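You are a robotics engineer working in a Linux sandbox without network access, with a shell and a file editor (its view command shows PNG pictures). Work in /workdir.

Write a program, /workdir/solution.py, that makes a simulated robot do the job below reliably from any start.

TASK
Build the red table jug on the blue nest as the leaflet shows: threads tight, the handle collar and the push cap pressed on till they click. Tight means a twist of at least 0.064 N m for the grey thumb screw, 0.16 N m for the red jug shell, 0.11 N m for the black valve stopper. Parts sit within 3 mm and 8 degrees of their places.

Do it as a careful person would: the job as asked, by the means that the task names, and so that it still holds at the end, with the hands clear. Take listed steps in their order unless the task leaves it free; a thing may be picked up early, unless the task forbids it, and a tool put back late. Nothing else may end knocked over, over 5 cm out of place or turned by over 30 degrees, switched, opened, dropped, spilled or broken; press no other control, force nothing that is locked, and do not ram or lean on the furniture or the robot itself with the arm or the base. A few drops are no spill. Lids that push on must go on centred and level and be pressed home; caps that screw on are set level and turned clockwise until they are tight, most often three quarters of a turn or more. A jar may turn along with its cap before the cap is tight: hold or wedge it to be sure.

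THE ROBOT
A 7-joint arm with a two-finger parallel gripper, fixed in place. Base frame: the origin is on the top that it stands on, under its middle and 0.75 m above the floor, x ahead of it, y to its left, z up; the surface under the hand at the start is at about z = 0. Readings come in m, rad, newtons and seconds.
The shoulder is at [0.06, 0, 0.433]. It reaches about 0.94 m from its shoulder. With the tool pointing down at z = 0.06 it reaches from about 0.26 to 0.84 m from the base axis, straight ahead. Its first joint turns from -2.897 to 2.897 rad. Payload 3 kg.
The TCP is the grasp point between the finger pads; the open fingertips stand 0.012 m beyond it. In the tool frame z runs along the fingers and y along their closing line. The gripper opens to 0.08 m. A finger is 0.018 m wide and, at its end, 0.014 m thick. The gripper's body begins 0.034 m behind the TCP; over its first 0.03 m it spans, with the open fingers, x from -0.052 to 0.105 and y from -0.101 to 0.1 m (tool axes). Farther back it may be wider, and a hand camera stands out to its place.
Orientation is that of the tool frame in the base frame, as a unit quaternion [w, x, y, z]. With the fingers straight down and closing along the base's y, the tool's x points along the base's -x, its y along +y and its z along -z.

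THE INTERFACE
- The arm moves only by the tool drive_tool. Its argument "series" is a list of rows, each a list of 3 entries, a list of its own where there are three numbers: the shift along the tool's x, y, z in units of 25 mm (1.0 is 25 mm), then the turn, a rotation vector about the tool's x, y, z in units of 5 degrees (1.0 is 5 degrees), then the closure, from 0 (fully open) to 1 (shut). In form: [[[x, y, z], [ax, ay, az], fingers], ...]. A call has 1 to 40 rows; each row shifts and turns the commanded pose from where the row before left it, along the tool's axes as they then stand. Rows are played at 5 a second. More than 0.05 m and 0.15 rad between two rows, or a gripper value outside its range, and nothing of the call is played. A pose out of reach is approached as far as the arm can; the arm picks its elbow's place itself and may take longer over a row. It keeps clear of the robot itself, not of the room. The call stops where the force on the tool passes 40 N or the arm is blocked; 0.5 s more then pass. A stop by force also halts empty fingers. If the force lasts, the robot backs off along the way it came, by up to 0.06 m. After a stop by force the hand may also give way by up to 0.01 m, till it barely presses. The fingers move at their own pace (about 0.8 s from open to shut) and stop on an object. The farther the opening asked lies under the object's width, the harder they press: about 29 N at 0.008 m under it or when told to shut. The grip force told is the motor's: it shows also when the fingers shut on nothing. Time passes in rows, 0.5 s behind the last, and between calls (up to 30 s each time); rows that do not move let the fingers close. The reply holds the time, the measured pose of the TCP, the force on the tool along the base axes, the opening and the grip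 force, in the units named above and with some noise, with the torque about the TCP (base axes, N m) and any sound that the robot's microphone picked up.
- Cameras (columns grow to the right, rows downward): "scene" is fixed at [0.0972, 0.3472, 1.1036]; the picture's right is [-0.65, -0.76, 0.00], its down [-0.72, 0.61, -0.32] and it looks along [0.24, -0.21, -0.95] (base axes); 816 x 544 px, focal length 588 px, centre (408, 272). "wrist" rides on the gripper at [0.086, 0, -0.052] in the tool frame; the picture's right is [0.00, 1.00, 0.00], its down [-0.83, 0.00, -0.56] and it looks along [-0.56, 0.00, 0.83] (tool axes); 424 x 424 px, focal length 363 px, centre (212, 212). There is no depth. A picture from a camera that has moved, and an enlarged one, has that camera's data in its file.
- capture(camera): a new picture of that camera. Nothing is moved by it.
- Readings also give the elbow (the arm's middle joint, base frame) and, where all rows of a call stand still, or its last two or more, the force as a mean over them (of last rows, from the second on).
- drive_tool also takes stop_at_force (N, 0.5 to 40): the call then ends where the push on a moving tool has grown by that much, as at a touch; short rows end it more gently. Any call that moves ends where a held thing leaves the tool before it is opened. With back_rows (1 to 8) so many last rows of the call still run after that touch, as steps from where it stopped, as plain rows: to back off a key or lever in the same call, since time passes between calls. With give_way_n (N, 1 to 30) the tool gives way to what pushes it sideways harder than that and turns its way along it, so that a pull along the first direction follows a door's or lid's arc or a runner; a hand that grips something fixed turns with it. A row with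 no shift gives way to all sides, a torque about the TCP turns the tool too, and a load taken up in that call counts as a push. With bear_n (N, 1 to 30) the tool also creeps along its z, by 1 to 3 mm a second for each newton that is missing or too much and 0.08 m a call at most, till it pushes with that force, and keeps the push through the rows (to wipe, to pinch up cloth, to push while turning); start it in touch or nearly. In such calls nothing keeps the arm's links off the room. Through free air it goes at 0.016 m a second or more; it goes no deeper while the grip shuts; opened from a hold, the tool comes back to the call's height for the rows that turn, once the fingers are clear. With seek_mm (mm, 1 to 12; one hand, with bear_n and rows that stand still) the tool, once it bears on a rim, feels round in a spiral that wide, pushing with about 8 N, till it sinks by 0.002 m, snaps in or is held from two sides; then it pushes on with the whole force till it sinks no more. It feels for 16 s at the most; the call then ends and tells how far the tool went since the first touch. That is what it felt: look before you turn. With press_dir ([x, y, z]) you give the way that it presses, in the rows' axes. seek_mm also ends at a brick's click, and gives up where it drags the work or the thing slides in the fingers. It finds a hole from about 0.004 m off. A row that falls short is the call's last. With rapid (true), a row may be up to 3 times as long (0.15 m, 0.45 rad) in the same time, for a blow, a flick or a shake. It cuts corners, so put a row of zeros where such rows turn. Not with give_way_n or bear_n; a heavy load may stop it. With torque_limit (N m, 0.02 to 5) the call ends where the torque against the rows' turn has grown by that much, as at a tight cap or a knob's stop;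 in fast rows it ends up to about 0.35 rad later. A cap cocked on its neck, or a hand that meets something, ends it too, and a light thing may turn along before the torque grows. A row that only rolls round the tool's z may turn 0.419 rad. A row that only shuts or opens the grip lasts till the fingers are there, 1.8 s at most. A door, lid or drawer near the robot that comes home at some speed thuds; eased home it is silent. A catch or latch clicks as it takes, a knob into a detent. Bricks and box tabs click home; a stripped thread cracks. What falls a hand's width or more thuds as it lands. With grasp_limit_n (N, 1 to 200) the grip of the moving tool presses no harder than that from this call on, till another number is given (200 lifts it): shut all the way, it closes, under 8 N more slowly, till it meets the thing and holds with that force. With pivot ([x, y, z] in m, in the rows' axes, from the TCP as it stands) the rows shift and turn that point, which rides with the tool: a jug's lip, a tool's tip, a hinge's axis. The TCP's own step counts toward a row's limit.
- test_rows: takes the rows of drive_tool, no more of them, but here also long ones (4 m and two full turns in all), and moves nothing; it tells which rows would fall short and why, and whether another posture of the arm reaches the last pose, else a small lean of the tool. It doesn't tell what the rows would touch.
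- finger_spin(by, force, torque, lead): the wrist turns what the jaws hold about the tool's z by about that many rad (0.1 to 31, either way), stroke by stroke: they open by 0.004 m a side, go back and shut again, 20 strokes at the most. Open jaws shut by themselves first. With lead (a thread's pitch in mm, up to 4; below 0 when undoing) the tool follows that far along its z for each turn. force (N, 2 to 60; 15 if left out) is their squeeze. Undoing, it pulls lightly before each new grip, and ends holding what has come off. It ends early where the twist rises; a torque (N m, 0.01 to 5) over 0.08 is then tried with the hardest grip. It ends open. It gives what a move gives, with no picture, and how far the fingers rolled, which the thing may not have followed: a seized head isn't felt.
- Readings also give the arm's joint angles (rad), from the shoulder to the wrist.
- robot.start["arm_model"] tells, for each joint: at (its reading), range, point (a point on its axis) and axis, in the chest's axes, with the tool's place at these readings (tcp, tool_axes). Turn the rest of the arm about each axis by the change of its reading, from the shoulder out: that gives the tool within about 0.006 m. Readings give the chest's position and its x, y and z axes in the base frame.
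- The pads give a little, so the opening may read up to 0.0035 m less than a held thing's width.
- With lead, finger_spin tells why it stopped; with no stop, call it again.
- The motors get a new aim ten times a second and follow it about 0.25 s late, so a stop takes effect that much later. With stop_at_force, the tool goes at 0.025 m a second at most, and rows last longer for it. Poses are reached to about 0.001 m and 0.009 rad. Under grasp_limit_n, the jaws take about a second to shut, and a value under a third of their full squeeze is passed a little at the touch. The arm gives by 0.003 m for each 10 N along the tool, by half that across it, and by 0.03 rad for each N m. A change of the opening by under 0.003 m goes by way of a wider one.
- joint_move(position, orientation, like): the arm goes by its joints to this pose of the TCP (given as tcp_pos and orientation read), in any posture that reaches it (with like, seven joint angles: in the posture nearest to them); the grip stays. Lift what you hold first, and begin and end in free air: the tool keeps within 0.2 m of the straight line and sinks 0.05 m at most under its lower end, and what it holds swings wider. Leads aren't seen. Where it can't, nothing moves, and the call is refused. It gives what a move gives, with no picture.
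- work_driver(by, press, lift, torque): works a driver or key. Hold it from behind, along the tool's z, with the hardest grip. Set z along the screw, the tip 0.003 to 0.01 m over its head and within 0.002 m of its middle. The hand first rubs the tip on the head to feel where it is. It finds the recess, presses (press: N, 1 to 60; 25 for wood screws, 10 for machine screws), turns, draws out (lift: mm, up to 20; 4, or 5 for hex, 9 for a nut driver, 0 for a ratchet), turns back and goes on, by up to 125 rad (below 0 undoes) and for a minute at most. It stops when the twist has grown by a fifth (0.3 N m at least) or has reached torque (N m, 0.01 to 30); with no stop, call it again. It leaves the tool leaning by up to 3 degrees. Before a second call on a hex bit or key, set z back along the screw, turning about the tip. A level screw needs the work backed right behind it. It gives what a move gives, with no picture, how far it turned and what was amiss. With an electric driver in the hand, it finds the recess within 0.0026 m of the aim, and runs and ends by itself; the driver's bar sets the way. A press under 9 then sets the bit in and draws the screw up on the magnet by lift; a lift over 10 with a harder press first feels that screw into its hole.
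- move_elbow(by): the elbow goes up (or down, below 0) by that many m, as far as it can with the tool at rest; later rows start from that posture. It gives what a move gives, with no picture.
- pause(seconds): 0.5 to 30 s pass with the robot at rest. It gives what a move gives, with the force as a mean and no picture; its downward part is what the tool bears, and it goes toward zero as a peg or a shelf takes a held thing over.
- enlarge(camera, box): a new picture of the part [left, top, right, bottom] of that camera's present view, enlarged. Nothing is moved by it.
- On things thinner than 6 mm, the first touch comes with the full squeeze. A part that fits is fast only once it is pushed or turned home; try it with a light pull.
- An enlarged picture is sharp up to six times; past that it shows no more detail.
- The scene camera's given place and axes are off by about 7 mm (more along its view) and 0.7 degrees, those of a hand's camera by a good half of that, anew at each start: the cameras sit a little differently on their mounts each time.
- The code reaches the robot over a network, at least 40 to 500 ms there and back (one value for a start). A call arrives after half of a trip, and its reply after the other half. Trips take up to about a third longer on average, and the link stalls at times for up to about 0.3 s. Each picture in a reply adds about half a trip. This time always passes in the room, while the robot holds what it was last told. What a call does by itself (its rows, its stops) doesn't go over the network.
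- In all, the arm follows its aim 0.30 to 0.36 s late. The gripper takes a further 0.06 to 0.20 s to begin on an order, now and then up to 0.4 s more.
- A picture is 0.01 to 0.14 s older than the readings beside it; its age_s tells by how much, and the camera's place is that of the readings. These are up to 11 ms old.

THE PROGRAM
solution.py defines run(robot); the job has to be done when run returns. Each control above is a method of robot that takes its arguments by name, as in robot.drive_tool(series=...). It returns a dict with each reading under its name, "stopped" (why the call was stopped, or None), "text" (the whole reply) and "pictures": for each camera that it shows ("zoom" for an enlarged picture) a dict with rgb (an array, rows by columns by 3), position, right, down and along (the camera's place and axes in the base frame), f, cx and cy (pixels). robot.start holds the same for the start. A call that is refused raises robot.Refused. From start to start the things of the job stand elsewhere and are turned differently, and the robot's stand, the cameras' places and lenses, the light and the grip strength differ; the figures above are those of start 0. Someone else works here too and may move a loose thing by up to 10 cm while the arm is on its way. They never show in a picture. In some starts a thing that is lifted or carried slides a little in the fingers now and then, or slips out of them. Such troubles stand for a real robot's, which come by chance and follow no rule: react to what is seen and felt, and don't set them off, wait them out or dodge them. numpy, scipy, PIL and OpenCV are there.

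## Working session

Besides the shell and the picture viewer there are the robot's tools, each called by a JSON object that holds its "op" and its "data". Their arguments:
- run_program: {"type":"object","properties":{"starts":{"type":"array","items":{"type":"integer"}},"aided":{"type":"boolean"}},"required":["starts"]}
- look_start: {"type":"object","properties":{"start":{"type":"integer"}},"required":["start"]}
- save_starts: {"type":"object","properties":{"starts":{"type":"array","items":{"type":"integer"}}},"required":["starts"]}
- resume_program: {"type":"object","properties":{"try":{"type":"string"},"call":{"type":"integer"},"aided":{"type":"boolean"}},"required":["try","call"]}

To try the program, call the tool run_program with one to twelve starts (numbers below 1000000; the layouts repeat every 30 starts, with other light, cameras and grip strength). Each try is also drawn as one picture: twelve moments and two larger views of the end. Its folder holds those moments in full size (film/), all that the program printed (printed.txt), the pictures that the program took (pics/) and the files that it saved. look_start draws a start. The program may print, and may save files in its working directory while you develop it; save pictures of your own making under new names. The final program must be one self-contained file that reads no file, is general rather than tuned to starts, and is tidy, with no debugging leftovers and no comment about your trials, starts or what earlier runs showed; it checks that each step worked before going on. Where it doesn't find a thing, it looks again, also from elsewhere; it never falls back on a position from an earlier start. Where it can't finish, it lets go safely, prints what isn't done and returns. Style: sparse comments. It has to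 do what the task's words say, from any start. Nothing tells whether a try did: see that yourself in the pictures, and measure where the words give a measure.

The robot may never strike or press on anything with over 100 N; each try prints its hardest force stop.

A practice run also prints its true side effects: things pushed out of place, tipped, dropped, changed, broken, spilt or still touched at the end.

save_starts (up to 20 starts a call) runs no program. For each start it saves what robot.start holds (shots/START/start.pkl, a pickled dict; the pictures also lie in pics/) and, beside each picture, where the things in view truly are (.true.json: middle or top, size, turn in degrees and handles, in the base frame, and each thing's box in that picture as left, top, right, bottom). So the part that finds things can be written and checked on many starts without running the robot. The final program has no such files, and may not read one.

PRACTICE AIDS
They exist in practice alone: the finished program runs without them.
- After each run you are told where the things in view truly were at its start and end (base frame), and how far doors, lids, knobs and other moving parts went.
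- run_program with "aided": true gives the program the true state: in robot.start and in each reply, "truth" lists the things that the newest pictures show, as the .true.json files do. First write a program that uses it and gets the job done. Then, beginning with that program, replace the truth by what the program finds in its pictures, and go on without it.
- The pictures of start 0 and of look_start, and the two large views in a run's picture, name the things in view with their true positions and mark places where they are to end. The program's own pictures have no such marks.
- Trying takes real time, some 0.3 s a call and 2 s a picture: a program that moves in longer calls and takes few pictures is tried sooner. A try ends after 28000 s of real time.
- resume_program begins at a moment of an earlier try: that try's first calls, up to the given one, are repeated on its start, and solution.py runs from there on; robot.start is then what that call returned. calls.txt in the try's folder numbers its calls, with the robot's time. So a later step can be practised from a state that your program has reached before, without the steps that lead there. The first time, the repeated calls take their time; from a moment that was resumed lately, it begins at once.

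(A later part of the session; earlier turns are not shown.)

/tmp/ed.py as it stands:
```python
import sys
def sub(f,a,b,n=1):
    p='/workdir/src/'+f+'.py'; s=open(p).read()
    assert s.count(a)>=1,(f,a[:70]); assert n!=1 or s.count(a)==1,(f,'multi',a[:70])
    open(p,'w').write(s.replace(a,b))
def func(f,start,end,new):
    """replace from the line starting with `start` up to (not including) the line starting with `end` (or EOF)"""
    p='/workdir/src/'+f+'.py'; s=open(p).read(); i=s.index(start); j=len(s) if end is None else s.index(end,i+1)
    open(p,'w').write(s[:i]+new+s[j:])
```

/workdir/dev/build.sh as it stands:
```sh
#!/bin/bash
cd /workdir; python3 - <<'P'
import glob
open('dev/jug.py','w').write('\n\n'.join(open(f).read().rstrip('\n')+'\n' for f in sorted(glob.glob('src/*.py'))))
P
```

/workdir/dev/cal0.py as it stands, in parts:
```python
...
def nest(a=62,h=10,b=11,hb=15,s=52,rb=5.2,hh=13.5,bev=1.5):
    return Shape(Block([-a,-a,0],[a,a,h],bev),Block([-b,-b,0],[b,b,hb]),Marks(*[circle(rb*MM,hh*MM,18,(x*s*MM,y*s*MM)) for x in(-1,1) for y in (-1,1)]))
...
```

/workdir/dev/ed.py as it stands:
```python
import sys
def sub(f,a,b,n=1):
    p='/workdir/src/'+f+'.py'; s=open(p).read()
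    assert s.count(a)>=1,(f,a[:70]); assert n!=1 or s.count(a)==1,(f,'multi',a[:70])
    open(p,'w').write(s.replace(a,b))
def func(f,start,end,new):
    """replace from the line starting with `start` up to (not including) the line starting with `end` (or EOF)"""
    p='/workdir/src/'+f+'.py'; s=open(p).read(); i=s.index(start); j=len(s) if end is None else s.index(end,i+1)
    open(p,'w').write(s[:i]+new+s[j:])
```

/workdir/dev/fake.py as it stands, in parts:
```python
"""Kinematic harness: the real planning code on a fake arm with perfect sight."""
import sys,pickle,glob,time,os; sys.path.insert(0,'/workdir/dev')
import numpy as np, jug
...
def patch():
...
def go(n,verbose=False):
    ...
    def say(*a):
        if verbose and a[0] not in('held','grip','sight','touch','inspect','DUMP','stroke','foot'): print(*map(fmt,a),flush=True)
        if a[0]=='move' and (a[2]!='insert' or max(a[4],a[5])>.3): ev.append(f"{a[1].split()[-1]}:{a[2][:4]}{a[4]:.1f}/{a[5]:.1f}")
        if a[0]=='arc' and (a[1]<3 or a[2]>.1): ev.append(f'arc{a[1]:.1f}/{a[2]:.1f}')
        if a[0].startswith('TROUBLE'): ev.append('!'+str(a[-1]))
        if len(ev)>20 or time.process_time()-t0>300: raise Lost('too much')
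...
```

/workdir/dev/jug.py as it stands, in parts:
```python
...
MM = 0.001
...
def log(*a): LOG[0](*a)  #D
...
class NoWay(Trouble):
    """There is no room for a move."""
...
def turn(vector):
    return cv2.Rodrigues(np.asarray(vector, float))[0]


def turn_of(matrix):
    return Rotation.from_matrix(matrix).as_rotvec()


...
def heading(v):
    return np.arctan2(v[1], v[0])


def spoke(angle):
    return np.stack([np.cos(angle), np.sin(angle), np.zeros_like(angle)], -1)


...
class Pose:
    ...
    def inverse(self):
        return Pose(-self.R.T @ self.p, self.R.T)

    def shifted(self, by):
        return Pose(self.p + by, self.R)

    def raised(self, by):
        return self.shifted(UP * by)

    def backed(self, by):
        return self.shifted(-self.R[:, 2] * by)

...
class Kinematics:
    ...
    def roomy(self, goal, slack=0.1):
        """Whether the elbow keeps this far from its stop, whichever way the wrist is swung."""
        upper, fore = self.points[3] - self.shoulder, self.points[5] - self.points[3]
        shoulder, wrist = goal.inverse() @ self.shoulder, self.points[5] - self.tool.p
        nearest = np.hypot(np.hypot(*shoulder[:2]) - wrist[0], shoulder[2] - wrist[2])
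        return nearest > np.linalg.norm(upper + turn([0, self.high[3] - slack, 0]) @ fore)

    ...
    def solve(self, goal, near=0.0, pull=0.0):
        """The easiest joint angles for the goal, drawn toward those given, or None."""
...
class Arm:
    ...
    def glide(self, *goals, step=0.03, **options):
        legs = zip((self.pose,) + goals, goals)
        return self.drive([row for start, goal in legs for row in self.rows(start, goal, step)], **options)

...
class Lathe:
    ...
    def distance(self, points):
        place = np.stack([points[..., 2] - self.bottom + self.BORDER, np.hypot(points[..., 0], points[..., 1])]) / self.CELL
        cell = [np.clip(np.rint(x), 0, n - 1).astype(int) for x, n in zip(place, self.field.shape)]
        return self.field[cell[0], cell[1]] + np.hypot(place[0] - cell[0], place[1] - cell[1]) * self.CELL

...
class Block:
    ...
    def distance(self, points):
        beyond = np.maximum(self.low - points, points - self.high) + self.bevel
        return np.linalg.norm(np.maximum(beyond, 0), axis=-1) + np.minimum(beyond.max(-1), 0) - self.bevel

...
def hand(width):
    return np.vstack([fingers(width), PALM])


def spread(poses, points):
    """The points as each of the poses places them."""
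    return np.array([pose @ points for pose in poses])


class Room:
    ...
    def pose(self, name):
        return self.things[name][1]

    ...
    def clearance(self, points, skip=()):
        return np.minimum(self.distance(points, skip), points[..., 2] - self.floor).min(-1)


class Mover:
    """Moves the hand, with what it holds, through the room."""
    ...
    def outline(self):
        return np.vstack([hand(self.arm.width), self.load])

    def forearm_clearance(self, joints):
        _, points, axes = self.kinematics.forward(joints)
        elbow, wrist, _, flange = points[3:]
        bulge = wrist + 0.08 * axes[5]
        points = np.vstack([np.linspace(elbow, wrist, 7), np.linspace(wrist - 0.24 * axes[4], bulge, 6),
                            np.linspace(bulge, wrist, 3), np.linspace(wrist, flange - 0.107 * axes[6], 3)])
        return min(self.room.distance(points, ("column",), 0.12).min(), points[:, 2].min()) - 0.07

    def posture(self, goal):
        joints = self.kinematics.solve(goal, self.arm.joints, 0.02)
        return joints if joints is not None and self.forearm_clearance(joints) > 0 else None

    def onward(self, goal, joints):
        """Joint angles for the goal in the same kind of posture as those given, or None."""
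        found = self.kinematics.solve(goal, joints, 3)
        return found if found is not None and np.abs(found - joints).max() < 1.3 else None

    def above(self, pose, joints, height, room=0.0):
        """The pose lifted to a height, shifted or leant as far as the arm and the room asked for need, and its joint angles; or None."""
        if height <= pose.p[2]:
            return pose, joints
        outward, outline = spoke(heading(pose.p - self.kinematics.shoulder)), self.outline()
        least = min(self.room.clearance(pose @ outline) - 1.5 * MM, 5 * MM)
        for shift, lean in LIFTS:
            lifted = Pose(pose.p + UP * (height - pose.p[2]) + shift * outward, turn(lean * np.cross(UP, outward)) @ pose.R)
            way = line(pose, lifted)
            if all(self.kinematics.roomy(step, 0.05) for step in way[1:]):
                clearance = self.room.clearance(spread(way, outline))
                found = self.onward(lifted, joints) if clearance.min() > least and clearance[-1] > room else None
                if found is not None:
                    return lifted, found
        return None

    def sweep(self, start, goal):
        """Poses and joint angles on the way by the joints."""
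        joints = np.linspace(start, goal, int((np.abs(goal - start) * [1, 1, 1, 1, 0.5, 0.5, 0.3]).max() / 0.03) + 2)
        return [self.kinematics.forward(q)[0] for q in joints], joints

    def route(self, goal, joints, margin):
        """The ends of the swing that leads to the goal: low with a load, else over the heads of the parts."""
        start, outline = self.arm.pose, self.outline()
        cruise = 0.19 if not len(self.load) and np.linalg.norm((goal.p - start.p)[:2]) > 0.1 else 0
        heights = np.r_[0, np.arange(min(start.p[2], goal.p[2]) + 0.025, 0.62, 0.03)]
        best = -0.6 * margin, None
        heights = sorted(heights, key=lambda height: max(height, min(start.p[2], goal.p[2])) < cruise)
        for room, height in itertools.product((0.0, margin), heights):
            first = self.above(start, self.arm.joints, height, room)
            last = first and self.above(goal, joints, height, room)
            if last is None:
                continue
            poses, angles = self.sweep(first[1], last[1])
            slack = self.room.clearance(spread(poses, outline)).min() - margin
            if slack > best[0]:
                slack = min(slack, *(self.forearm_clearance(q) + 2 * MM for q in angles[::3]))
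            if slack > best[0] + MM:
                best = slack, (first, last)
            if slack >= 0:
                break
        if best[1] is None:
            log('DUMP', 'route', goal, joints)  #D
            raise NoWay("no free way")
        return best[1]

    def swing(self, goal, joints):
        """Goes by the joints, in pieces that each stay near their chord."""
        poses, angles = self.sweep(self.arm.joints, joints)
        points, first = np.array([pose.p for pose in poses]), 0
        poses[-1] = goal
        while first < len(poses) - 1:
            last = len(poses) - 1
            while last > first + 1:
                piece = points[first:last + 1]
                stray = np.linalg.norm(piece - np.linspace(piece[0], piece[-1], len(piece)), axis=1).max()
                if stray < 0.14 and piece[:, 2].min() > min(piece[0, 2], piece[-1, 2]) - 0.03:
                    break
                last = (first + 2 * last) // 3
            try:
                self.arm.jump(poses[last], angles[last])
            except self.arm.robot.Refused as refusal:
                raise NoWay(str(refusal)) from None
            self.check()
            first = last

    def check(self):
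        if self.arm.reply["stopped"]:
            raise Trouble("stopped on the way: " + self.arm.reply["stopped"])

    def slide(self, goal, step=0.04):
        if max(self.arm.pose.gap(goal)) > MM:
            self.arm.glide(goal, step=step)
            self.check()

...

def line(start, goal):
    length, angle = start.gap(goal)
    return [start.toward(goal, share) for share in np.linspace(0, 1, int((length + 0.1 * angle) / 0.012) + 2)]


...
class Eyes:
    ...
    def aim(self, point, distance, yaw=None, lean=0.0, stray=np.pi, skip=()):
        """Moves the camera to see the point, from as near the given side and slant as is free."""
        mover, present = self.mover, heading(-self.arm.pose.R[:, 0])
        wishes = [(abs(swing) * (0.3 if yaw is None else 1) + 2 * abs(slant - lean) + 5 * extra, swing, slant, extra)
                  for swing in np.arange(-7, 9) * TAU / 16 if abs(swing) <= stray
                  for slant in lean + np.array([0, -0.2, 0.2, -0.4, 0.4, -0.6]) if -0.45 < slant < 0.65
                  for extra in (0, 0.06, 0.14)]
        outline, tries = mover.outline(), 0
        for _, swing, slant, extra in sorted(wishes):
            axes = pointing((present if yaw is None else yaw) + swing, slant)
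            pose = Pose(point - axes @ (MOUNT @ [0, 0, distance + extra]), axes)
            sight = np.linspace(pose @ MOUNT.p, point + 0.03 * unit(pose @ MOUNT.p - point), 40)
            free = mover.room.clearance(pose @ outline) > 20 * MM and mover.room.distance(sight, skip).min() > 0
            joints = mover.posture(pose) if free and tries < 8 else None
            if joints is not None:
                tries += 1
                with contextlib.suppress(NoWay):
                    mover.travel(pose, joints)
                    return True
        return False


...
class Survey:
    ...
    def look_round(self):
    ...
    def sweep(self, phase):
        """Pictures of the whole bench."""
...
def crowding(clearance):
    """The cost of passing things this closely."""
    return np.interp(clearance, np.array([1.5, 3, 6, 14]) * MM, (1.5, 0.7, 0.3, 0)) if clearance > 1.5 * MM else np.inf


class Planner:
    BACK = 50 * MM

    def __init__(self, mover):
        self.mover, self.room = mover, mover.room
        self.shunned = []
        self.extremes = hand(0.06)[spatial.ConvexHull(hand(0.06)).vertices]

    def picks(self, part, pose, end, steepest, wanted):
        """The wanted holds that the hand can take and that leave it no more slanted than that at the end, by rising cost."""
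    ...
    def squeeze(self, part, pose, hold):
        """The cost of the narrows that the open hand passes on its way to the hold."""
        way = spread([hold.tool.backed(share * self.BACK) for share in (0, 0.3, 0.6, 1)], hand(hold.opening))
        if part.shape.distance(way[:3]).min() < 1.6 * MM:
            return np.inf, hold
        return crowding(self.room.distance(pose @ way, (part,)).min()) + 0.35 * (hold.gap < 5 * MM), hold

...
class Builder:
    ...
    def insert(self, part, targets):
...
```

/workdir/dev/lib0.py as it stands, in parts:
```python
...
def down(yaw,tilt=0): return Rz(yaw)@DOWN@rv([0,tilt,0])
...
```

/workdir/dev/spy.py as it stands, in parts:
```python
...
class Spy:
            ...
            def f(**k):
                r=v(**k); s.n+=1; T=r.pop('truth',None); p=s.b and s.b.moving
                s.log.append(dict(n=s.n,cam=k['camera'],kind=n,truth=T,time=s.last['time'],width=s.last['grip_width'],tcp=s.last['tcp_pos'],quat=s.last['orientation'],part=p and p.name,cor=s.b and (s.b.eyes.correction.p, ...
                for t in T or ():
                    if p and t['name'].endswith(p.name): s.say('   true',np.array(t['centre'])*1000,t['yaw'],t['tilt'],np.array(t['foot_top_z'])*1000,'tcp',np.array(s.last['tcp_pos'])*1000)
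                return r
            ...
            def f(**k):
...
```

```bash
cd /workdir; cat src/h_survey.py
```

```text
# ---------------------------------------------------------------- the bench

class Ground:
    """Where the views show the bare mat, on a plan round the nest."""

    def __init__(self, views, frame, cell, room):
        self.frame, self.cell, self.points = frame, cell, grid((0, 0), 0.81, cell, 0)
        self.mat, self.count, total = np.zeros((3, *self.points.shape[:2]), np.float32)
        for view in views:
            covered = np.zeros_like(view.clear)
            for name, (shape, pose) in room.things.items():
                if isinstance(name, Thing) or name in ("stand", "nest", "leaflet"):
                    cv2.fillConvexPoly(covered, cv2.convexHull(np.rint(view.project(pose @ shape.skin)).astype(np.int32)), 1)
            pixels = view.project(frame @ self.points)
            seen = view.shows(pixels) & (sample(cv2.dilate(covered, np.ones((9, 9))), pixels) == 0)
            fit = view.colour("mat", pixels) * seen
            self.mat, self.count, total = np.maximum(self.mat, fit), self.count + seen, total + fit
        self.share = total / np.maximum(self.count, 1)

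    def leaflet(self):
        """The pose of the middle of the leaflet's front edge, and how well its outline matches."""
        taken, field = np.where(self.count > 0, 1 - self.mat, 0.5), grid((0, 0), 0.26, self.cell, 0)
        finds = []
        for yaw in (np.arange(4)[:, None] * TAU / 4 + np.radians(np.arange(-6, 7, 1.5))).ravel():
            x, y, _ = np.moveaxis(field @ yawed(yaw), -1, 0)
            inside, around = (np.abs(x) < 0.21) & (y > 0) & (y < 0.12), (np.abs(x) < 0.24) & (y > -0.03) & (y < 0.06)
            around &= ~inside
            scores = smeared(taken, (inside / inside.sum() - around / around.sum()).astype(np.float32))
            x, y, _ = np.moveaxis(self.points @ yawed(yaw), -1, 0)
            scores[(y < 0.1) | (y > 0.45) | (np.abs(x) > 0.3)] = 0
            finds.append(Find(scores.max(), self.frame @ Pose(self.points[peak(scores)], yawed(yaw))))
        return best(finds)

    def squares(self, half):
        """The places that look most like a square plate of this size."""
        reach = np.abs(grid((0, 0), half + 0.015, self.cell, 0)).max(-1)
        inside, around = reach < half, reach > half + self.cell
        taken = np.where(self.count > 0, 1 - self.mat, 0.4)
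        scores = smeared(taken, (inside / inside.sum() - around / around.sum()).astype(np.float32))
        tops = (scores == ndimage.maximum_filter(scores, len(reach))) & (scores > 0.3)
        return leading([Find(score, self.frame @ Pose(point)) for score, point in zip(scores[tops], self.points[tops])], 4)

    def edge(self, axis, side):
        """Where the mat ends to one side of the nest, or else as far as it was seen."""
        places = side * np.moveaxis(self.points[..., axis], axis, 0)[::side, 0]
        seen = np.moveaxis((self.count > 0) & (np.abs(self.points[..., 1 - axis]) < 0.56), axis, 0)[::side]
        share = np.moveaxis(self.share, axis, 0)[::side]
        span = round(0.018 / self.cell)
        both = seen[:-span] & seen[span:]
        drops = ((share[:-span] - share[span:]) * both).sum(1) / np.maximum(both.sum(1), 0.15 / self.cell)
        drops = ndimage.uniform_filter1d(drops, span) * (places[:-span] > 0.28)
        if drops.max() > 0.2:
            return side * (places[drops.argmax()] + span * self.cell / 2)
        return side * places[(share * seen).sum(1) > 0.05 / self.cell].max()


class Survey:
    """Finds the nest, the bench's furniture and the parts."""
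    SURE = 0.93
    STANDING, ASKEW = np.array([4 * MM, 4 * MM, 0, 0, 0, 0]), np.array([3 * MM] * 3 + [0.07] * 3)

    def __init__(self, eyes):
        self.eyes, self.mover, self.arm, self.room = eyes, eyes.mover, eyes.arm, eyes.mover.room
        self.views = []
        self.nest = self.low = self.high = None

    def look_round(self):
        eyes, room = self.eyes, self.room
        self.find_nest()
        self.calibrate(0.46, np.linspace(-1.8, 3.4, 7))
        self.map_bench()
        self.views += self.sweep(0)
        self.map_bench()
        room.floor = 0.15
        self.calibrate(0.25, (-1.2, 0.9, 3.0))
        self.map_bench()
        self.find_standing()
        self.find_post()
        for part in STEPS:
            if part not in room.things and part is not COLLAR:
                self.hunt(part, self.standing(part, self.views, self.places()))
        self.find_collar()
        self.map_clutter()
        room.floor = 0.0

    def find_nest(self):
        """Finds the nest from high above, where nothing stands in the way."""
        arm, eyes = self.arm, self.eyes
        views = [View(arm.robot.start["pictures"][camera]) for camera in ("scene", "wrist")]
        self.room.things["camera"] = Shape(Block((-60, -60, -60), (60, 60, 60), 30)), views[0].camera
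        self.mover.rise(0.34)
        self.room.floor = 0.28
        for bearing in (None, 0.0, 0.9, -0.9, 1.7, -1.7):
            if bearing is not None:
                self.mover.travel(Pose(0.38 * spoke(np.array(bearing)) + 0.4 * UP, pointing(bearing, 0.2)))
                views = views[-4:] + [eyes.shoot(), eyes.scene()]
            near, score = spot_nest(views)
            if score > (0.8 if bearing is None else 0.55) and eyes.aim(near, 0.44, heading(near), 0.2):
                (self.nest, score), = match_nest([eyes.shoot()], near)
                log('nest', self.nest.p, score)  #D
                if score > 0.45:
                    return
        raise Trouble("the nest wasn't found")

    def calibrate(self, distance, sides):
        eyes = self.eyes
        for shift in (0, 0.4, -0.3):
            self.views += eyes.orbit(self.nest.p + 0.012 * UP, distance, np.array(sides) + shift, skip=("nest",))
            eyes.tint = np.median([view.balance[:2] for view in self.views], 0)
            for view in self.views:
                view.balance[:2] = eyes.tint
            views = [view for view in self.views if view.shows(view.project(self.nest @ BOLTS)).all()]
            matches = [(view, pose) for view, (pose, score) in zip(views, match_nest(views, self.nest.p)) if score > 0.4]
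            if len(matches) < 3:
                continue
            yaw = heading(self.nest.R[:, 0])
            nest = Pose(self.nest.p, yawed(yaw + wrap(heading(matches[0][1].R[:, 0]) - yaw, TAU / 4)))
            nest, correction, score = calibrate(views, nest, eyes.correction, matches)
            log('cal', len(views), len(matches), nest.p / MM, np.degrees(heading(nest.R[:, 0])), correction.p / MM, np.degrees(turn_of(correction.R)), score, reading_bias(self.views) / MM)  #D
            if score > 0.45:
                self.nest, eyes.correction, self.arm.bias = nest, correction, reading_bias(self.views)
                self.arm.note(self.arm.reply)
                for view in self.views:
                    view.camera = view.given @ correction
                return
        raise Trouble("the nest couldn't be measured")

    def map_bench(self):
        """The leaflet stands at the back; that tells the nest's right and left, and where to expect walls."""
        things = self.room.things
        things.pop("leaflet", None)
        leaflet = Ground(self.views, self.nest, 6 * MM, self.room).leaflet()
        if leaflet.score < 0.4:
            raise Trouble("the leaflet wasn't found")
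        quarters = np.round(heading(self.nest.R.T @ leaflet.pose.R[:, 0]) / (TAU / 4))
        self.nest = self.nest @ Pose(R=yawed(quarters * TAU / 4))
        things["nest"], things["leaflet"] = (NEST, self.nest), (LEAFLET, leaflet.pose)
        ground = Ground(self.views, self.nest, 4.5 * MM, self.room)
        self.low, self.high = (np.array([ground.edge(axis, side) for axis in (0, 1)]) for side in (-1, 1))
        left, back = self.low[0] / MM + 5, self.high[1] / MM - 5
        things["walls"] = Shape(Block((-1500, back, 0), (1500, 1500, 1500)), Block((-1500, -1500, 0), (left, 1500, 1500))), self.nest
        log('bench', np.degrees(heading(self.nest.R[:, 0])), leaflet.score, self.nest.inverse() @ leaflet.pose.p / MM, self.low / MM, self.high / MM)  #D

    def sweep(self, phase):
        """Pictures of the whole bench."""
        views = []
        for i, y in enumerate((0.22, 0.02, -0.18)):
            for j, x in enumerate(np.linspace(-0.42, 0.42, 5)[::(-1) ** i]):
                point = self.nest @ [x, y, 0.03]
                if np.linalg.norm(point) > 0.17 and self.eyes.aim(point, 0.45, heading(point) + 0.5 * (-1) ** (i + j + phase) + phase, 0.3):
                    views.append(self.eyes.shoot())
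        return views

    def places(self, near=None, half=0.0):
        if near is not None:
            return grid(near, half, 3 * MM, 0)
        x, y = np.meshgrid(*[np.arange(max(a, -0.7), min(b, 0.7), 4 * MM) for a, b in zip(self.low, self.high)], indexing="ij")
        return self.nest @ np.stack([x, y, np.zeros_like(x)], -1)

    def vacant(self, thing, pose):
        """Whether no other known thing stands there."""
        return (all(np.linalg.norm((pose @ thing.shape.core - place @ shape.core)[:2]) > 0.9 * shape.solids[0].radius
                    for shape, place in self.room.near(pose.p * [1, 1, 0], thing, COLLAR))
                and self.room.distance(pose @ thing.shape.skin, (thing, "clutter", "tall", "nest")).min() > -6 * MM)

    def standing(self, thing, views, places):
        """Likely places where the thing stands upright, the best first."""
        shape, axes = thing.shape, self.nest.R
        spots = [spot for spot in blobs(views, thing, places, True) if self.room.distance(spot[None] + 0.02 * UP, ("clutter", "tall")) > 0]
        finds = [Search(views, thing, spot + shape.core[2] * UP, 0.015).lying(axes) for spot in spots[:9]]
        finds = leading([find for find in finds if find.score > 0.25 and self.vacant(thing, find.pose)], 3)
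        return leading([confirm(views, thing, find, self.STANDING, self.room) for find in finds], 3)

    def spots(self, part, views, places):
        """The places where most of the part's colour lies."""
        return [spot for spot in blobs(views, part, places, False) if self.room.distance(spot[None] + 0.02 * UP, ("clutter", "tall")) > 0
                and self.vacant(part, Pose(spot + 0.5 * UP - part.shape.core))][:3]

    def fallen(self, part, views, spots, rests=None):
        """Likely poses of the part lying in any way near the spots, the best first."""
        finds = []
        for spot in spots:
            search = Search(views, part, spot + min(part.shape.high[1], part.top / 2) * UP, min(0.5 * part.shape.span, 0.03) + 0.006)
            finds += search.any_way(part.shape.rests if rests is None else rests)
        return leading([confirm(views, part, find, self.ASKEW, self.room) for find in leading(finds, 4)], 3)

    def find_standing(self):
        finds = [(find, part) for part in STEPS if part is not COLLAR for find in self.standing(part, self.views, self.places())]
        for find, part in sorted(finds, key=lambda pair: -pair[0].score):
            if find.score > self.SURE and part not in self.room.things and self.vacant(part, find.pose):
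                self.accept(part, find)

    def find_post(self):
        squares = Ground(self.views, self.nest, 3 * MM, self.room).squares(POST.shape.high[0])
        self.accept(POST, best(confirm(self.views, POST, find, self.STANDING, self.room) for find in squares))

    def find_collar(self):
        if POST in self.room.things:
            hung = self.room.pose(POST).raised(POST.shape.high[2] - COLLAR.shape.solids[0].section[4, 1])
            search = Search(self.views, COLLAR, hung.p, 0.02)
            find = best(search.match(pose, 3 * MM) for pose in turned(hung, 48))
            log('hung', find.score)  #D
            if find.score > 0.3 and self.accept(COLLAR, confirm(self.close_views(COLLAR, find.pose), COLLAR, find, self.ASKEW, self.room)):
                return
        self.hunt(COLLAR, self.fallen(COLLAR, self.views, self.spots(COLLAR, self.views, self.places())))

    def accept(self, thing, find):
        log('accept', thing.name, find.score, find.pose and find.pose.p / MM, find.pose and find.pose.R[2])  #D
        if find.score > self.SURE:
            self.room.put(thing, find.pose)
        return find.score > self.SURE

    def close_views(self, thing, pose):
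        return self.eyes.orbit(pose @ thing.shape.core, 0.3, (-1.3, 0.1, 1.5, 2.9), max(0.11, 3.4 * thing.shape.span), (thing, "clutter"))

    def hunt(self, part, finds):
        """Goes to look closely at the likeliest finds; tells whether the part was found."""
        tried = []
        for find in leading(finds, 5):
            spot = find.pose @ part.shape.core * [1, 1, 0]
            log('hunt', part.name, find.score, spot / MM)  #D
            if all(np.linalg.norm(spot - other) > part.shape.span / 2 for other in tried):
                tried.append(spot)
                if self.accept(part, self.examine(part, self.close_views(part, find.pose), spot)):
                    return True
        return False

    def examine(self, part, views, spot):
        """The best pose for the part in close views of a spot."""
        found = best(self.fallen(part, views, [spot]))
        if part is not COLLAR:
            search = Search(views, part, spot + part.shape.core[2] * UP, 0.02)
            upright = confirm(views, part, search.lying(np.eye(3)), self.STANDING, self.room)
            log('examine', part.name, found.score, found.pose and found.pose.R[2], upright.score)  #D
            if upright.score > max(found.score - 0.1, self.SURE):
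                return upright
        if found.score < self.SURE + 0.15:
            sides = [0.0] if part.shape.round else np.arange(8) * TAU / 8
            leaning = [turn([0, tilt, 0]) @ yawed(side) for tilt in (0.65, 1.3, 1.9, 2.5) for side in sides]
            found = best([found, *self.fallen(part, views, [spot], leaning)])
        return found

    def relocate(self, part, near):
        """Finds a part that was moved or dropped near a point, or else anywhere on the bench."""
        self.room.things.pop(part, None)
        self.mover.rise(0.21)
        self.room.floor = 0.15
        try:
            for attempt in range(3):
                if attempt == 0 and near is not None:
                    views = self.eyes.orbit(near * [1, 1, 0], 0.4, (-1.0, 0.3, 1.6, 2.9), skip=list(self.room.things))
                    places = self.places(near, 0.2)
                else:
                    views, places = self.sweep(attempt), self.places()
                standing = self.standing(part, views, places) if views and part is not COLLAR else []
                if views and self.hunt(part, standing + self.fallen(part, views, self.spots(part, views, places))):
                    return
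        finally:
            self.room.floor = 0.0
        raise Lost(f"the {part.name} wasn't found")

    def map_clutter(self):
        """Whatever else covers the mat: small things count as low, large ones as tall."""
        cell = 3 * MM
        ground = Ground(self.views, self.nest, cell, self.room)
        within = ((ground.points[..., :2] > self.low + 0.012) & (ground.points[..., :2] < self.high + [1, -0.012])).all(-1)
        taken = ndimage.binary_opening((ground.count > 0) & (ground.mat < 0.4) & within, np.ones((3, 3)))
        tall = cv2.morphologyEx(taken.astype(np.uint8), cv2.MORPH_OPEN, np.uint8(disc(0.045, cell) > 0)) > 0
        for name, cells, height in (("clutter", taken & (ground.count > 1), 0.024), ("tall", tall, 0.27)):
            if cells.any():
                self.room.things[name] = Shape(Heap(cells, cell, height)), self.nest
        self.ground = ground  #D
```

```bash
sleep 570; cat /tmp/f1.txt /tmp/f2.txt
```

```text
17  r0.52 51s FAIL trim ring: relocate handle collar arc1.3/0.0 liner:inse0.4/0.4 collar:park1.2/0.4 !no free way !no free way 
2  r0.46 47s ok  
4  r0.43 90s ok ring:inse0.4/0.4 strainer:inse0.4/0.4 pin:inse0.6/0.6 ['unreachable [346.8  220.82 193.17]', 'unreachable [343.5  218.28 232.33]']
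7  r0.41 38s ok pin:inse0.4/0.4 cap:park1.0/1.0 
8  r0.39 70s ok !no free way stopper:inse0.6/0.6 cap:inse0.4/0.4 
10  r0.40 203s FAIL trim ring: relocate trim ring stopper:park0.2/0.2 collar:park1.2/0.5 !no free way cap:park0.0/0.0 !the trim ring may lie otherwise 
12  r0.37 42s ok strainer:park0.6/0.6 arc2.5/0.2 collar:rest0.6/0.6 stopper:inse0.6/0.6 arc2.5/0.2 
18  r0.44 51s FAIL glass liner: relocate valve stopper stopper:park0.8/0.8 !no free way !no free way 
19  r0.46 18s ok arc2.1/0.0 shell:inse0.4/0.4 
20  r0.48 24s ok cap:inse0.4/0.4 
21  r0.42 57s ok foot:inse0.4/0.4 ring:inse0.6/0.6 pin:inse0.4/0.4 
23  r0.45 49s ok stopper:inse0.6/0.6 
24  r0.44 61s ok stopper:inse0.4/0.4 pin:park1.0/1.0 
25  r0.42 91s ok stopper:inse0.4/0.4 cap:inse0.6/0.6 
26  r0.45 51s ok shell:park0.0/0.0 cushion:inse0.4/0.4 
27  r0.52 36s ok liner:inse0.6/0.6 
28  r0.36 61s ok ring:park0.8/0.8 arc1.5/0.2 collar:inse0.4/0.4 stopper:inse0.4/0.4 arc1.7/0.2 ['unreachable [337.27 125.13 194.55]']
29  r0.49 62s FAIL push cap: relocate push cap liner:inse0.4/0.4 shell:inse0.4/0.4 !the push cap may lie otherwise 
```

```bash
sleep 420; cat /tmp/f1.txt /tmp/f2.txt | sort -n
```

```text
2  r0.46 47s ok  
4  r0.43 90s ok ring:inse0.4/0.4 strainer:inse0.4/0.4 pin:inse0.6/0.6 ['unreachable [346.8  220.82 193.17]', 'unreachable [343.5  218.28 232.33]']
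7  r0.41 38s ok pin:inse0.4/0.4 cap:park1.0/1.0 
8  r0.39 70s ok !no free way stopper:inse0.6/0.6 cap:inse0.4/0.4 
10  r0.40 203s FAIL trim ring: relocate trim ring stopper:park0.2/0.2 collar:park1.2/0.5 !no free way cap:park0.0/0.0 !the trim ring may lie otherwise 
12  r0.37 42s ok strainer:park0.6/0.6 arc2.5/0.2 collar:rest0.6/0.6 stopper:inse0.6/0.6 arc2.5/0.2 
13  r0.52 271s FAIL trim ring: relocate trim ring pin:park0.6/0.6 strainer:park0.0/0.0 cap:park0.0/0.0 !the trim ring may lie otherwise 
14  r0.47 72s ok cushion:inse0.4/0.4 cap:inse0.4/0.4 
15  r0.42 78s ok pin:inse0.4/0.4 cap:inse0.4/0.4 
16  r0.51 0s FAIL jug foot: relocate jug foot !the foot has moved 
17  r0.52 51s FAIL trim ring: relocate handle collar arc1.3/0.0 liner:inse0.4/0.4 collar:park1.2/0.4 !no free way !no free way 
18  r0.44 51s FAIL glass liner: relocate valve stopper stopper:park0.8/0.8 !no free way !no free way 
19  r0.46 18s ok arc2.1/0.0 shell:inse0.4/0.4 
20  r0.48 24s ok cap:inse0.4/0.4 
21  r0.42 57s ok foot:inse0.4/0.4 ring:inse0.6/0.6 pin:inse0.4/0.4 
23  r0.45 49s ok stopper:inse0.6/0.6 
24  r0.44 61s ok stopper:inse0.4/0.4 pin:park1.0/1.0 
25  r0.42 91s ok stopper:inse0.4/0.4 cap:inse0.6/0.6 
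26  r0.45 51s ok shell:park0.0/0.0 cushion:inse0.4/0.4 
27  r0.52 36s ok liner:inse0.6/0.6 
28  r0.36 61s ok ring:park0.8/0.8 arc1.5/0.2 collar:inse0.4/0.4 stopper:inse0.4/0.4 arc1.7/0.2 ['unreachable [337.27 125.13 194.55]']
29  r0.49 62s FAIL push cap: relocate push cap liner:inse0.4/0.4 shell:inse0.4/0.4 !the push cap may lie otherwise 
```

```bash
cd /workdir; pgrep -af fake.py; python3 - <<'P'
import cv2,numpy as np
ims=[]
for n in (10,13,16,18,29,27):
    im=cv2.imread(f'shots/{n}/pics/000_scene.png'); cv2.putText(im,str(n),(10,40),0,1.2,(0,255,255),3); ims.append(cv2.resize(im,(680,453)))
cv2.imwrite('view/m.png',np.vstack([np.hstack(ims[i:i+2]) for i in (0,2,4)]))
P
```

```text
(no output)
```

View /workdir/view/m.png

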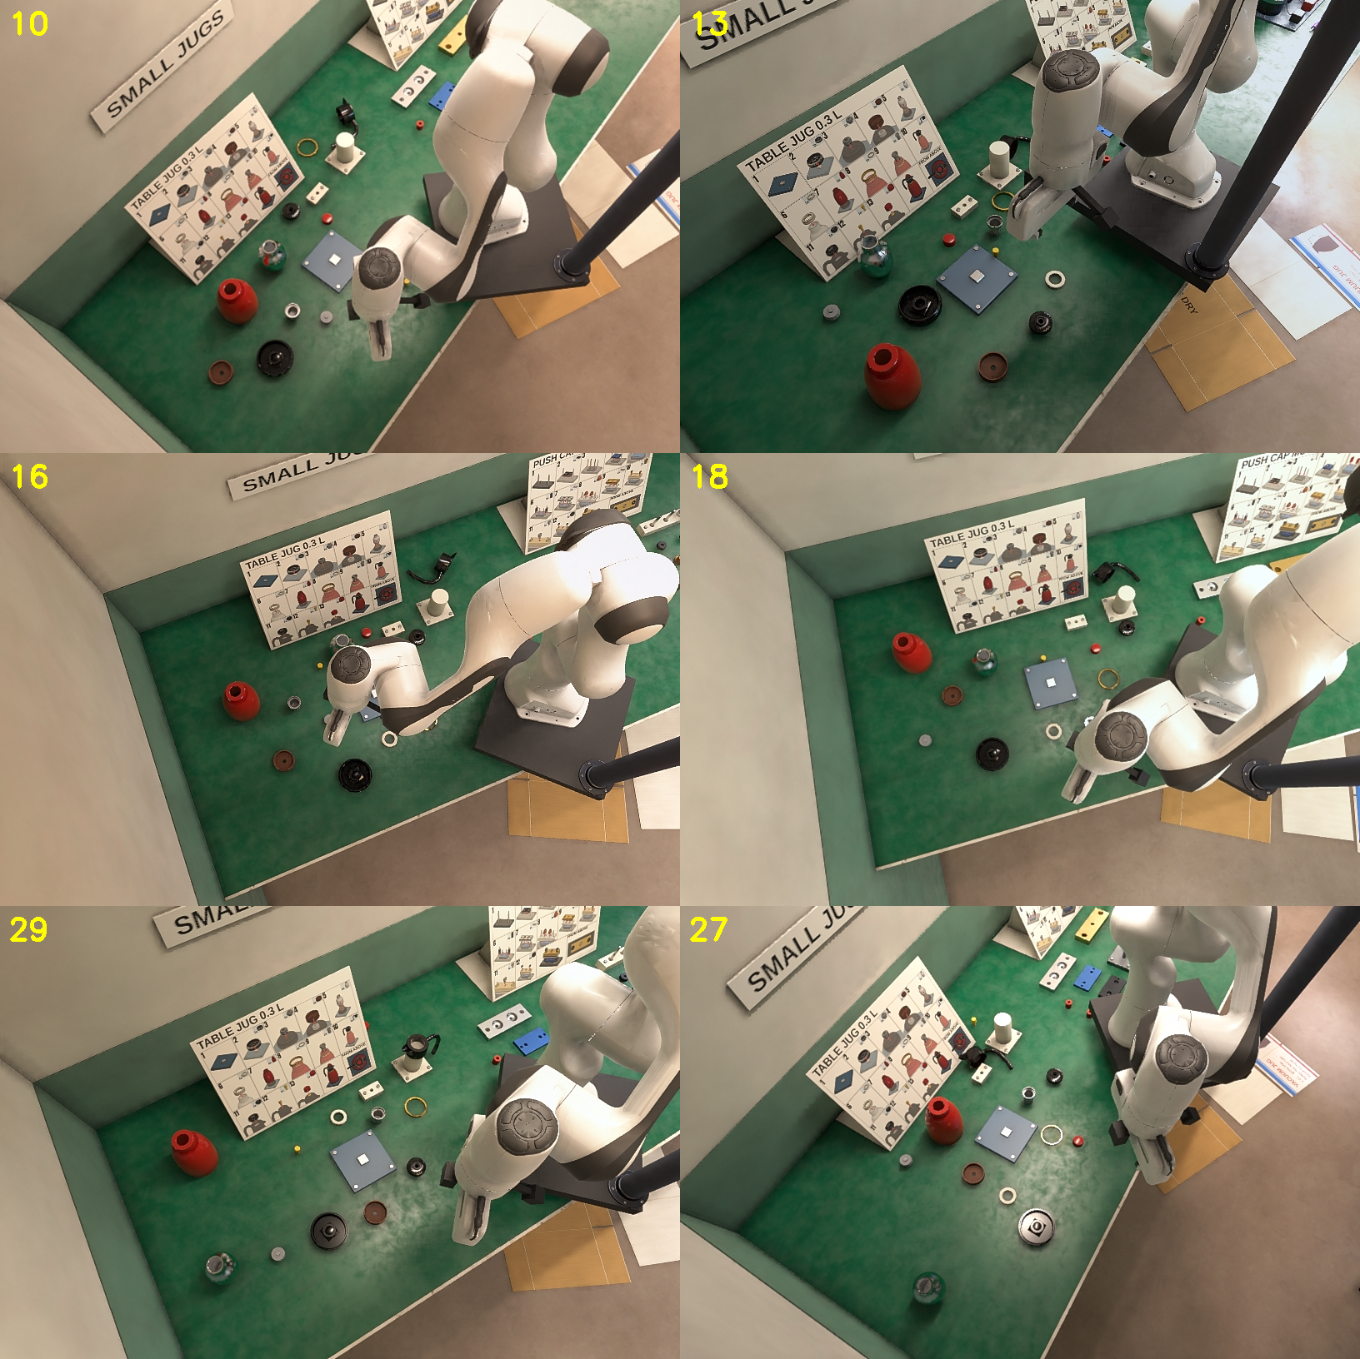

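```bash
cd /workdir; cat > /tmp/t18.py <<'P'
import sys; sys.path.insert(0,'/workdir/dev')
import fake; from fake import *
patch()
n=int(sys.argv[1])
route=Mover.route
def route2(s,goal,joints,margin):
    try: return route(s,goal,joints,margin)
    except NoWay:
        import traceback
        if 'aim' not in [f.name for f in traceback.extract_stack()]:
            o=s.outline()
            print('ROUTE from',s.arm.pose.p*1000,s.arm.pose.R[:,2],'to',goal.p*1000,goal.R[:,2],'load',len(s.load),'clear',s.room.clearance(s.arm.pose@o)*1000,s.room.clearance(goal@o)*1000)
            for h in (.1,.2,.3,.4): print('   ',h,s.above(s.arm.pose,s.arm.joints,h) is not None,s.above(goal,joints,h) is not None,
                   {getattr(k,'name',k):round(1000*sh.distance(p.inverse()@spread(line(goal,goal.raised(max(h-goal.p[2],0))),o).reshape(-1,3)).min(),1) for k,(sh,p) in s.room.things.items() if sh.distance(p.inverse()@spread(line(goal,goal.raised(max(h-goal.p[2],0))),o).reshape(-1,3)).min()<.01})
        raise
Mover.route=route2
b=go(n,True)
for k,(sh,p) in b.room.things.items(): print(getattr(k,'name',k),(b.survey.nest.inverse()@p.p*1000).round(),end='; ')
P
(python3 /tmp/t18.py 17 > /tmp/o17.txt 2>&1 &); python3 /tmp/t18.py 18 > /tmp/o18.txt 2>&1; sleep 10; tail -n 24 /tmp/o18.txt | cut -c1-700; echo; tail -n 20 /tmp/o17.txt | cut -c1-700
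```

```text
move jug foot insert slant 0.00 0.00 spot [ 0.  0. 18.] 0.01
move thumb screw insert slant 0.00 0.00 spot [ 0.  0. 17.] 0.01
arc 4.30 0.00
move cushion insert slant 0.00 0.00 spot [ 0.  0. 12.] 0.01
move valve stopper park slant 0.79 0.79 spot [ 0.  0. 18.] 0.01
ROUTE from [291.92 -69.33  49.9 ] [-0.23 -0.67 -0.71] to [302.92 426.95  49.9 ] [-0.41 -0.58 -0.71] load 160 clear 8.612396874058192 22.122456744863587
    0.1 False True {}
    0.2 False True {}
    0.3 False True {}
    0.4 False True {}
TROUBLE NoWay no free way
ROUTE from [291.92 -69.33  49.9 ] [-0.23 -0.67 -0.71] to [302.92 426.95  49.9 ] [-0.41 -0.58 -0.71] load 160 clear 8.612396874058192 22.122456744863587
    0.1 False True {}
    0.2 False True {}
    0.3 False True {}
    0.4 False True {}
TROUBLE again no free way
18  r0.44 70s FAIL glass liner: relocate valve stopper stopper:park0.8/0.8 !no free way !no free way 
stand [ 417. -148.    0.]; pole [ 417. -148.    0.]; column [ 417. -148.    0.]; camera [-164. -267. 1136.]; nest [0. 0. 0.]; walls [0. 0. 0.]; leaflet [ -6. 222.   0.]; valve pin [-4. 81.  0.]; jug shell [-363.  185.    0.]; push cap [154.  72.   0.]; neck gasket [ -35. -129.    0.]; glass liner [-168.  103.    0.]; trim ring [161. -25.   0.]; tea strainer [  66. -140.    0.]; post [274. 177.   0.]; handle collar [270. 175.  81.]; clutter [0. 0. 0.]; jug foot [ 0.  0. 12.]; thumb screw [ 0.  0. 25.]; cushion [ 0.  0. 46.]; 

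move glass liner insert slant 0.39 0.39 spot [  0.   0. 104.] 0.01
move neck gasket insert slant 0.00 0.00 spot [0. 0. 6.] 0.01
move jug shell insert slant 0.00 0.00 spot [  0.   0. 134.] 0.01
arc 4.30 0.00
make room handle collar True
move handle collar park slant 1.18 0.39 spot [0. 0. 5.] 0.01
ROUTE from [ 414.68 -117.11  111.81] [ 0.39 -0.84 -0.38] to [450.11 462.99  59.71] [ 0.25  0.29 -0.92] load 160 clear 3.460241886886408 22.107839490279556
    0.1 True True {}
    0.2 True True {}
    0.3 False True {}
    0.4 False True {}
TROUBLE NoWay no free way
ROUTE from [ 414.68 -117.11  133.81] [ 0.39 -0.84 -0.38] to [450.11 462.99  59.71] [ 0.25  0.29 -0.92] load 160 clear 25.013508971584216 22.107839490279556
    0.1 True True {}
    0.2 True True {}
    0.3 False True {}
    0.4 False True {}
TROUBLE again no free way
17  r0.52 68s FAIL trim ring: relocate handle collar arc1.3/0.0 liner:inse0.4/0.4 collar:park1.2/0.4 !no free way !no free way 
stand [ 477. -209.    0.]; pole [ 477. -209.    0.]; column [ 477. -209.    0.]; camera [ -29. -276. 1145.]; nest [0. 0. 0.]; walls [0. 0. 0.]; leaflet [-23. 222.   0.]; valve pin [235. 319.   0.]; push cap [117. -95.   0.]; valve stopper [218. -40.   0.]; trim ring [245. 254.   0.]; tea strainer [104.  53.   0.]; post [274. 177.   0.]; clutter [0. 0. 0.]; jug foot [ 0.  0. 12.]; thumb screw [ 0.  0. 25.]; cushion [ 0.  0. 46.]; glass liner [ 0.  0. 52.]; neck gasket [  0.   0. 156.]; jug shell [ 0.  0. 28.]; 
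```

```bash
cd /workdir; python3 - <<'P'
import sys; sys.path.insert(0,'dev')
from ed import *
func('e_plan','    def above(self','    def sweep(self','''    def above(self, pose, joints, height, room=0.0):
        """The way up to a height, shifted or leant as far as the arm and the room asked for need, and the joint angles there; or None."""
        if height <= pose.p[2]:
            return [pose], joints
        outward, outline = spoke(heading(pose.p - self.kinematics.shoulder)), self.outline()
        least = min(self.room.clearance(pose @ outline) - 1.5 * MM, 5 * MM)
        for shift, lean in LIFTS:
            lifted = Pose(pose.p + UP * (height - pose.p[2]) + shift * outward, turn(lean * np.cross(UP, outward)) @ pose.R)
            way = line(pose, lifted)
            if all(self.kinematics.roomy(step, 0.05) for step in way[1:]):
                clearance = self.room.clearance(spread(way, outline))
                found = self.onward(lifted, joints) if clearance.min() > least and clearance[-1] > room else None
                if found is not None:
                    return [pose, lifted], found
        return None

    def wriggle(self, pose, joints, height, room=0.0):
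        """The same for a winding way round whatever hangs over the hand."""
        outline = self.outline()
        least = min(self.room.clearance(pose @ outline) - 1.5 * MM, 4 * MM)
        waiting, seen, order = [(0.0, 0, [pose], joints)], set(), itertools.count(1)
        while waiting and len(seen) < 500:
            _, _, way, joints = heapq.heappop(waiting)
            here = way[-1]
            cell = tuple(np.rint(np.r_[here.p / 0.015, turn_of(pose.R.T @ here.R) / 0.12]))
            if cell in seen:
                continue
            seen.add(cell)
            clearance = self.room.clearance(spread(line(way[max(len(way) - 2, 0)], here), outline))
            joints = self.kinematics.solve(here, joints, 3) if len(way) > 1 and clearance.min() > least else joints
            if clearance.min() <= least or joints is None or (len(way) > 1 and self.forearm_clearance(joints) < 0):
                continue
            if here.p[2] >= height and clearance[-1] > room:
                return way, joints
            steps = [here.backed(0.025), here.raised(0.03)] + [here.shifted(0.02 * spoke(angle)) for angle in np.arange(6) * TAU / 6]
            steps += [Pose(here.p, turn(0.17 * axis) @ here.R) for axis in np.r_[np.eye(3), -np.eye(3)]]
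            for step in steps:
                cost = 0.004 * len(way) - min(step.p[2], height) - 0.06 * step.tilt - 0.8 * min(clearance[-1], 0.02)
                heapq.heappush(waiting, (cost, next(order), way + [step], joints))
        return None

''')
func('e_plan','    def route(self','    def swing(self','''    def route(self, goal, joints, margin, thorough):
        """The ways up to both ends of the swing that leads to the goal: low with a load, else over the heads of the parts."""
        start, outline = self.arm.pose, self.outline()
        cruise = 0.19 if not len(self.load) and np.linalg.norm((goal.p - start.p)[:2]) > 0.1 else 0
        heights = np.r_[0, np.arange(min(start.p[2], goal.p[2]) + 0.025, 0.62, 0.03)]
        heights = sorted(heights, key=lambda height: max(height, min(start.p[2], goal.p[2])) < cruise)
        options = [(self.above, height, room) for room in (0.0, margin) for height in heights]
        options += [(self.wriggle, height, margin) for height in (0.2, 0.3, 0.4, 0.5) if thorough]
        best = -0.6 * margin, None
        for lift, height, room in options:
            first = lift(start, self.arm.joints, height, room)
            last = first and lift(goal, joints, height, room)
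            if last is None:
                continue
            poses, angles = self.sweep(first[1], last[1])
            slack = self.room.clearance(spread(poses, outline)).min() - margin
            if slack > best[0]:
                slack = min(slack, *(self.forearm_clearance(q) + 2 * MM for q in angles[::3]))
            if slack > best[0] + MM:
                best = slack, (first, last)
            if slack >= 0 or (best[1] and height == heights[-1] and room):
                break
        if best[1] is None:
            log('DUMP', 'route', goal, joints)  #D
            raise NoWay("no free way")
        if lift == self.wriggle: log('wriggle', len(best[1][0][0]), len(best[1][1][0]), height)  #D
        return best[1]

''')
func('e_plan','    def slide(self','def line(','''    def slide(self, *goals, step=0.04):
        if max(self.arm.pose.gap(goals[-1])) > MM:
            self.arm.glide(*goals, step=step)
            self.check()

    def rise(self, height):
        pose, joints = self.arm.pose, self.arm.joints
        lifted = self.above(pose, joints, height) or self.wriggle(pose, joints, height)
        if lifted is None:
            raise NoWay("no way up")
        self.slide(*lifted[0])

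    def travel(self, goal, joints=None, thorough=True):
        joints = self.posture(goal) if joints is None else joints
        if joints is None:
            raise NoWay("out of reach")
        (up, _), (down, joints) = self.route(goal, joints, 16 * MM, thorough)
        self.slide(*up)
        self.swing(down[-1], joints)
        self.slide(*down[::-1])
        if self.arm.pose.gap(goal)[0] > 8 * MM:
            raise NoWay("the arm fell short")


''')
sub('f_eyes','mover.travel(pose, joints)','mover.travel(pose, joints, thorough=False)')
P
grep -n 'slide(' src/*.py | grep -v 'def slide' | cut -c1-170; grep -n 'travel(\|above(\|rise(' src/*.py | cut -c1-150
```

```text
src/e_plan.py:211:        self.slide(*lifted[0])
src/e_plan.py:218:        self.slide(*up)
src/e_plan.py:220:        self.slide(*down[::-1])
src/j_hands.py:22:        self.mover.slide(arm.pose.raised(22 * MM), 0.012)
src/j_hands.py:112:        self.mover.slide(arm.pose.backed(35 * MM), 0.015)
src/j_hands.py:134:        self.mover.slide(arm.pose.raised(30 * MM))
src/j_hands.py:169:                return self.mover.slide(arm.pose.raised(35 * MM), 0.015)
src/j_hands.py:170:            self.mover.slide(arm.pose.raised(grip.p[2] + 2 * MM - arm.pose.p[2]))
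src/k_build.py:263:            self.mover.slide(self.arm.pose.raised(min(part.entry, 0.03)), 0.012)
src/k_build.py:318:                self.mover.slide(self.arm.pose.raised(3 * MM), 0.004)
src/e_plan.py:103:    def above(self, pose, joints, height, room=0.0):
src/e_plan.py:206:    def rise(self, height):
src/e_plan.py:208:        lifted = self.above(pose, joints, height) or self.wriggle(pose, joints, height)
src/e_plan.py:213:    def travel(self, goal, joints=None, thorough=True):
src/f_eyes.py:72:                    mover.travel(pose, joints, thorough=False)
src/h_survey.py:91:        self.mover.rise(0.34)
src/h_survey.py:95:                self.mover.travel(Pose(0.38 * spoke(np.array(bearing)) + 0.4 * UP, pointing(bearing, 0.2)))
src/h_survey.py:246:        self.mover.rise(0.21)
src/j_hands.py:30:        self.mover.travel((pose @ hold.tool).backed(Planner.BACK), self.planner.reach(pose @ hold.tool))
src/j_hands.py:86:        self.mover.travel((target @ self.hold.tool).raised(height + 12 * MM), joints)
src/j_hands.py:128:        self.mover.travel(tool.raised(25 * MM))
src/j_hands.py:146:        self.mover.travel(stroke.tool.raised(35 * MM))
src/k_build.py:41:        self.mover.rise(0.36)
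src/k_build.py:376:            builder.mover.rise(0.3)
```

```bash
cd /workdir; python3 - <<'P'
import sys; sys.path.insert(0,'dev')
from ed import *
sub('e_plan','''        if lifted is None:
            raise NoWay("no way up")
        self.slide(*lifted[0])''','''        self.slide(*lifted[0] if lifted else [pose.raised(height - pose.p[2])])''')
sub('e_plan','''            first = lift(start, self.arm.joints, height, room)
''','''            if best[0] >= 0 or (best[1] and lift == self.wriggle):
                break
            first = lift(start, self.arm.joints, height, room)
''')
sub('e_plan','''            if slack > best[0] + MM:
                best = slack, (first, last)
            if slack >= 0 or (best[1] and height == heights[-1] and room):
                break
''','''            if slack > min(best[0] + MM, 0):
                best = slack, (first, last)
''')
sub('e_plan',"        if lift == self.wriggle: log('wriggle', len(best[1][0][0]), len(best[1][1][0]), height)  #D\n","        if max(len(best[1][0][0]), len(best[1][1][0])) > 2: log('wriggle', len(best[1][0][0]), len(best[1][1][0]), best[0] / MM)  #D\n")
sub('e_plan','''        self.slide(*up)
''','''        self.slide(*up[1:] or up)
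''')
sub('e_plan','def slide(self, *goals, step=0.04)','def slide(self, *goals, step=0.04)')
sub('j_hands','arm.pose.raised(22 * MM), 0.012)','arm.pose.raised(Planner.LIFT), step=0.012)')
sub('j_hands','arm.pose.backed(35 * MM), 0.015)','arm.pose.backed(35 * MM), step=0.015)')
sub('j_hands','arm.pose.raised(35 * MM), 0.015)','arm.pose.raised(35 * MM), step=0.015)')
sub('k_build','min(part.entry, 0.03)), 0.012)','min(part.entry, 0.03)), step=0.012)')
sub('k_build','raised(3 * MM), 0.004)','raised(3 * MM), step=0.004)')
sub('i_grasp','    BACK = 50 * MM','    BACK, LIFT = 50 * MM, 22 * MM')
sub('i_grasp','''        return crowding(self.room.distance(pose @ way, (part,)).min()) +''','''        way = np.r_[pose @ way, pose.raised(self.LIFT) @ way[:1]]
        return crowding(self.room.distance(way, (part,)).min()) +''')
s=open('dev/fake.py').read()
s=s.replace("        if a[0]=='arc'","        if a[0]=='wriggle': ev.append(f'wr{a[1]}/{a[2]}')\n        if a[0]=='arc'")
open('dev/fake.py','w').write(s)
s=open('/tmp/t18.py').read().replace('goal,joints,margin)','goal,joints,margin,th)')
open('/tmp/t18.py','w').write(s)
P
bash dev/build.sh; python3 -c "import solution"
(python3 dev/fake.py 17 8 5 > /tmp/f1.txt 2>&1 &) ; python3 dev/fake.py 18 0 28 > /tmp/f2.txt 2>&1; sleep 45; cat /tmp/f1.txt /tmp/f2.txt
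```

```text
17  r0.52 251s FAIL handle collar: relocate handle collar arc1.3/0.0 liner:inse0.4/0.4 collar:park1.2/0.4 wr21/13 collar:rest0.2/1.4 !the handle collar isn't on the jug ['unreachable [406.67 -96.18 182.89]', 'unreachable [400.66 -75.25 195.16]']
8  r0.39 82s ok wr15/5 stopper:inse0.6/0.6 cap:inse0.4/0.4 
18  r0.44 172s ok stopper:park0.8/0.8 wr8/13 ring:inse0.4/0.4 pin:inse0.4/0.4 
0 D r0.45 114s ok ring:inse0.4/0.4 pin:inse0.4/0.4 
28  r0.36 88s ok ring:park0.8/0.8 arc1.5/0.2 collar:inse0.4/0.4 stopper:inse0.4/0.4 arc1.7/0.2 ['unreachable [337.27 125.13 194.55]']
```

```bash
cd /workdir; python3 - <<'P'
import sys; sys.path.insert(0,'dev')
from ed import *
sub('f_eyes','thorough=False)','thorough=tries in (3, 8))')
P
bash dev/build.sh; ls runs/*/dump_room* ; cat /tmp/f1.txt | tail -1
cat > solution.py <<'P'
import sys; sys.path.insert(0,'/workdir/dev')
import spy, jug
def body(robot):
    b=jug.Builder(robot); b.survey.look_round(); jug.log('DUMP','room')
def run(robot): spy.go(robot,jug,body)
P
python3 -c "import solution"
```

```text
runs/024_start0/dump_room_87.pkl
runs/024_start1/dump_room_88.pkl
runs/024_start11/dump_room_88.pkl
runs/024_start22/dump_room_89.pkl
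runs/024_start3/dump_room_86.pkl
runs/024_start5/dump_room_86.pkl
runs/024_start6/dump_room_85.pkl
runs/024_start9/dump_room_92.pkl
8  r0.39 82s ok wr15/5 stopper:inse0.6/0.6 cap:inse0.4/0.4 
```

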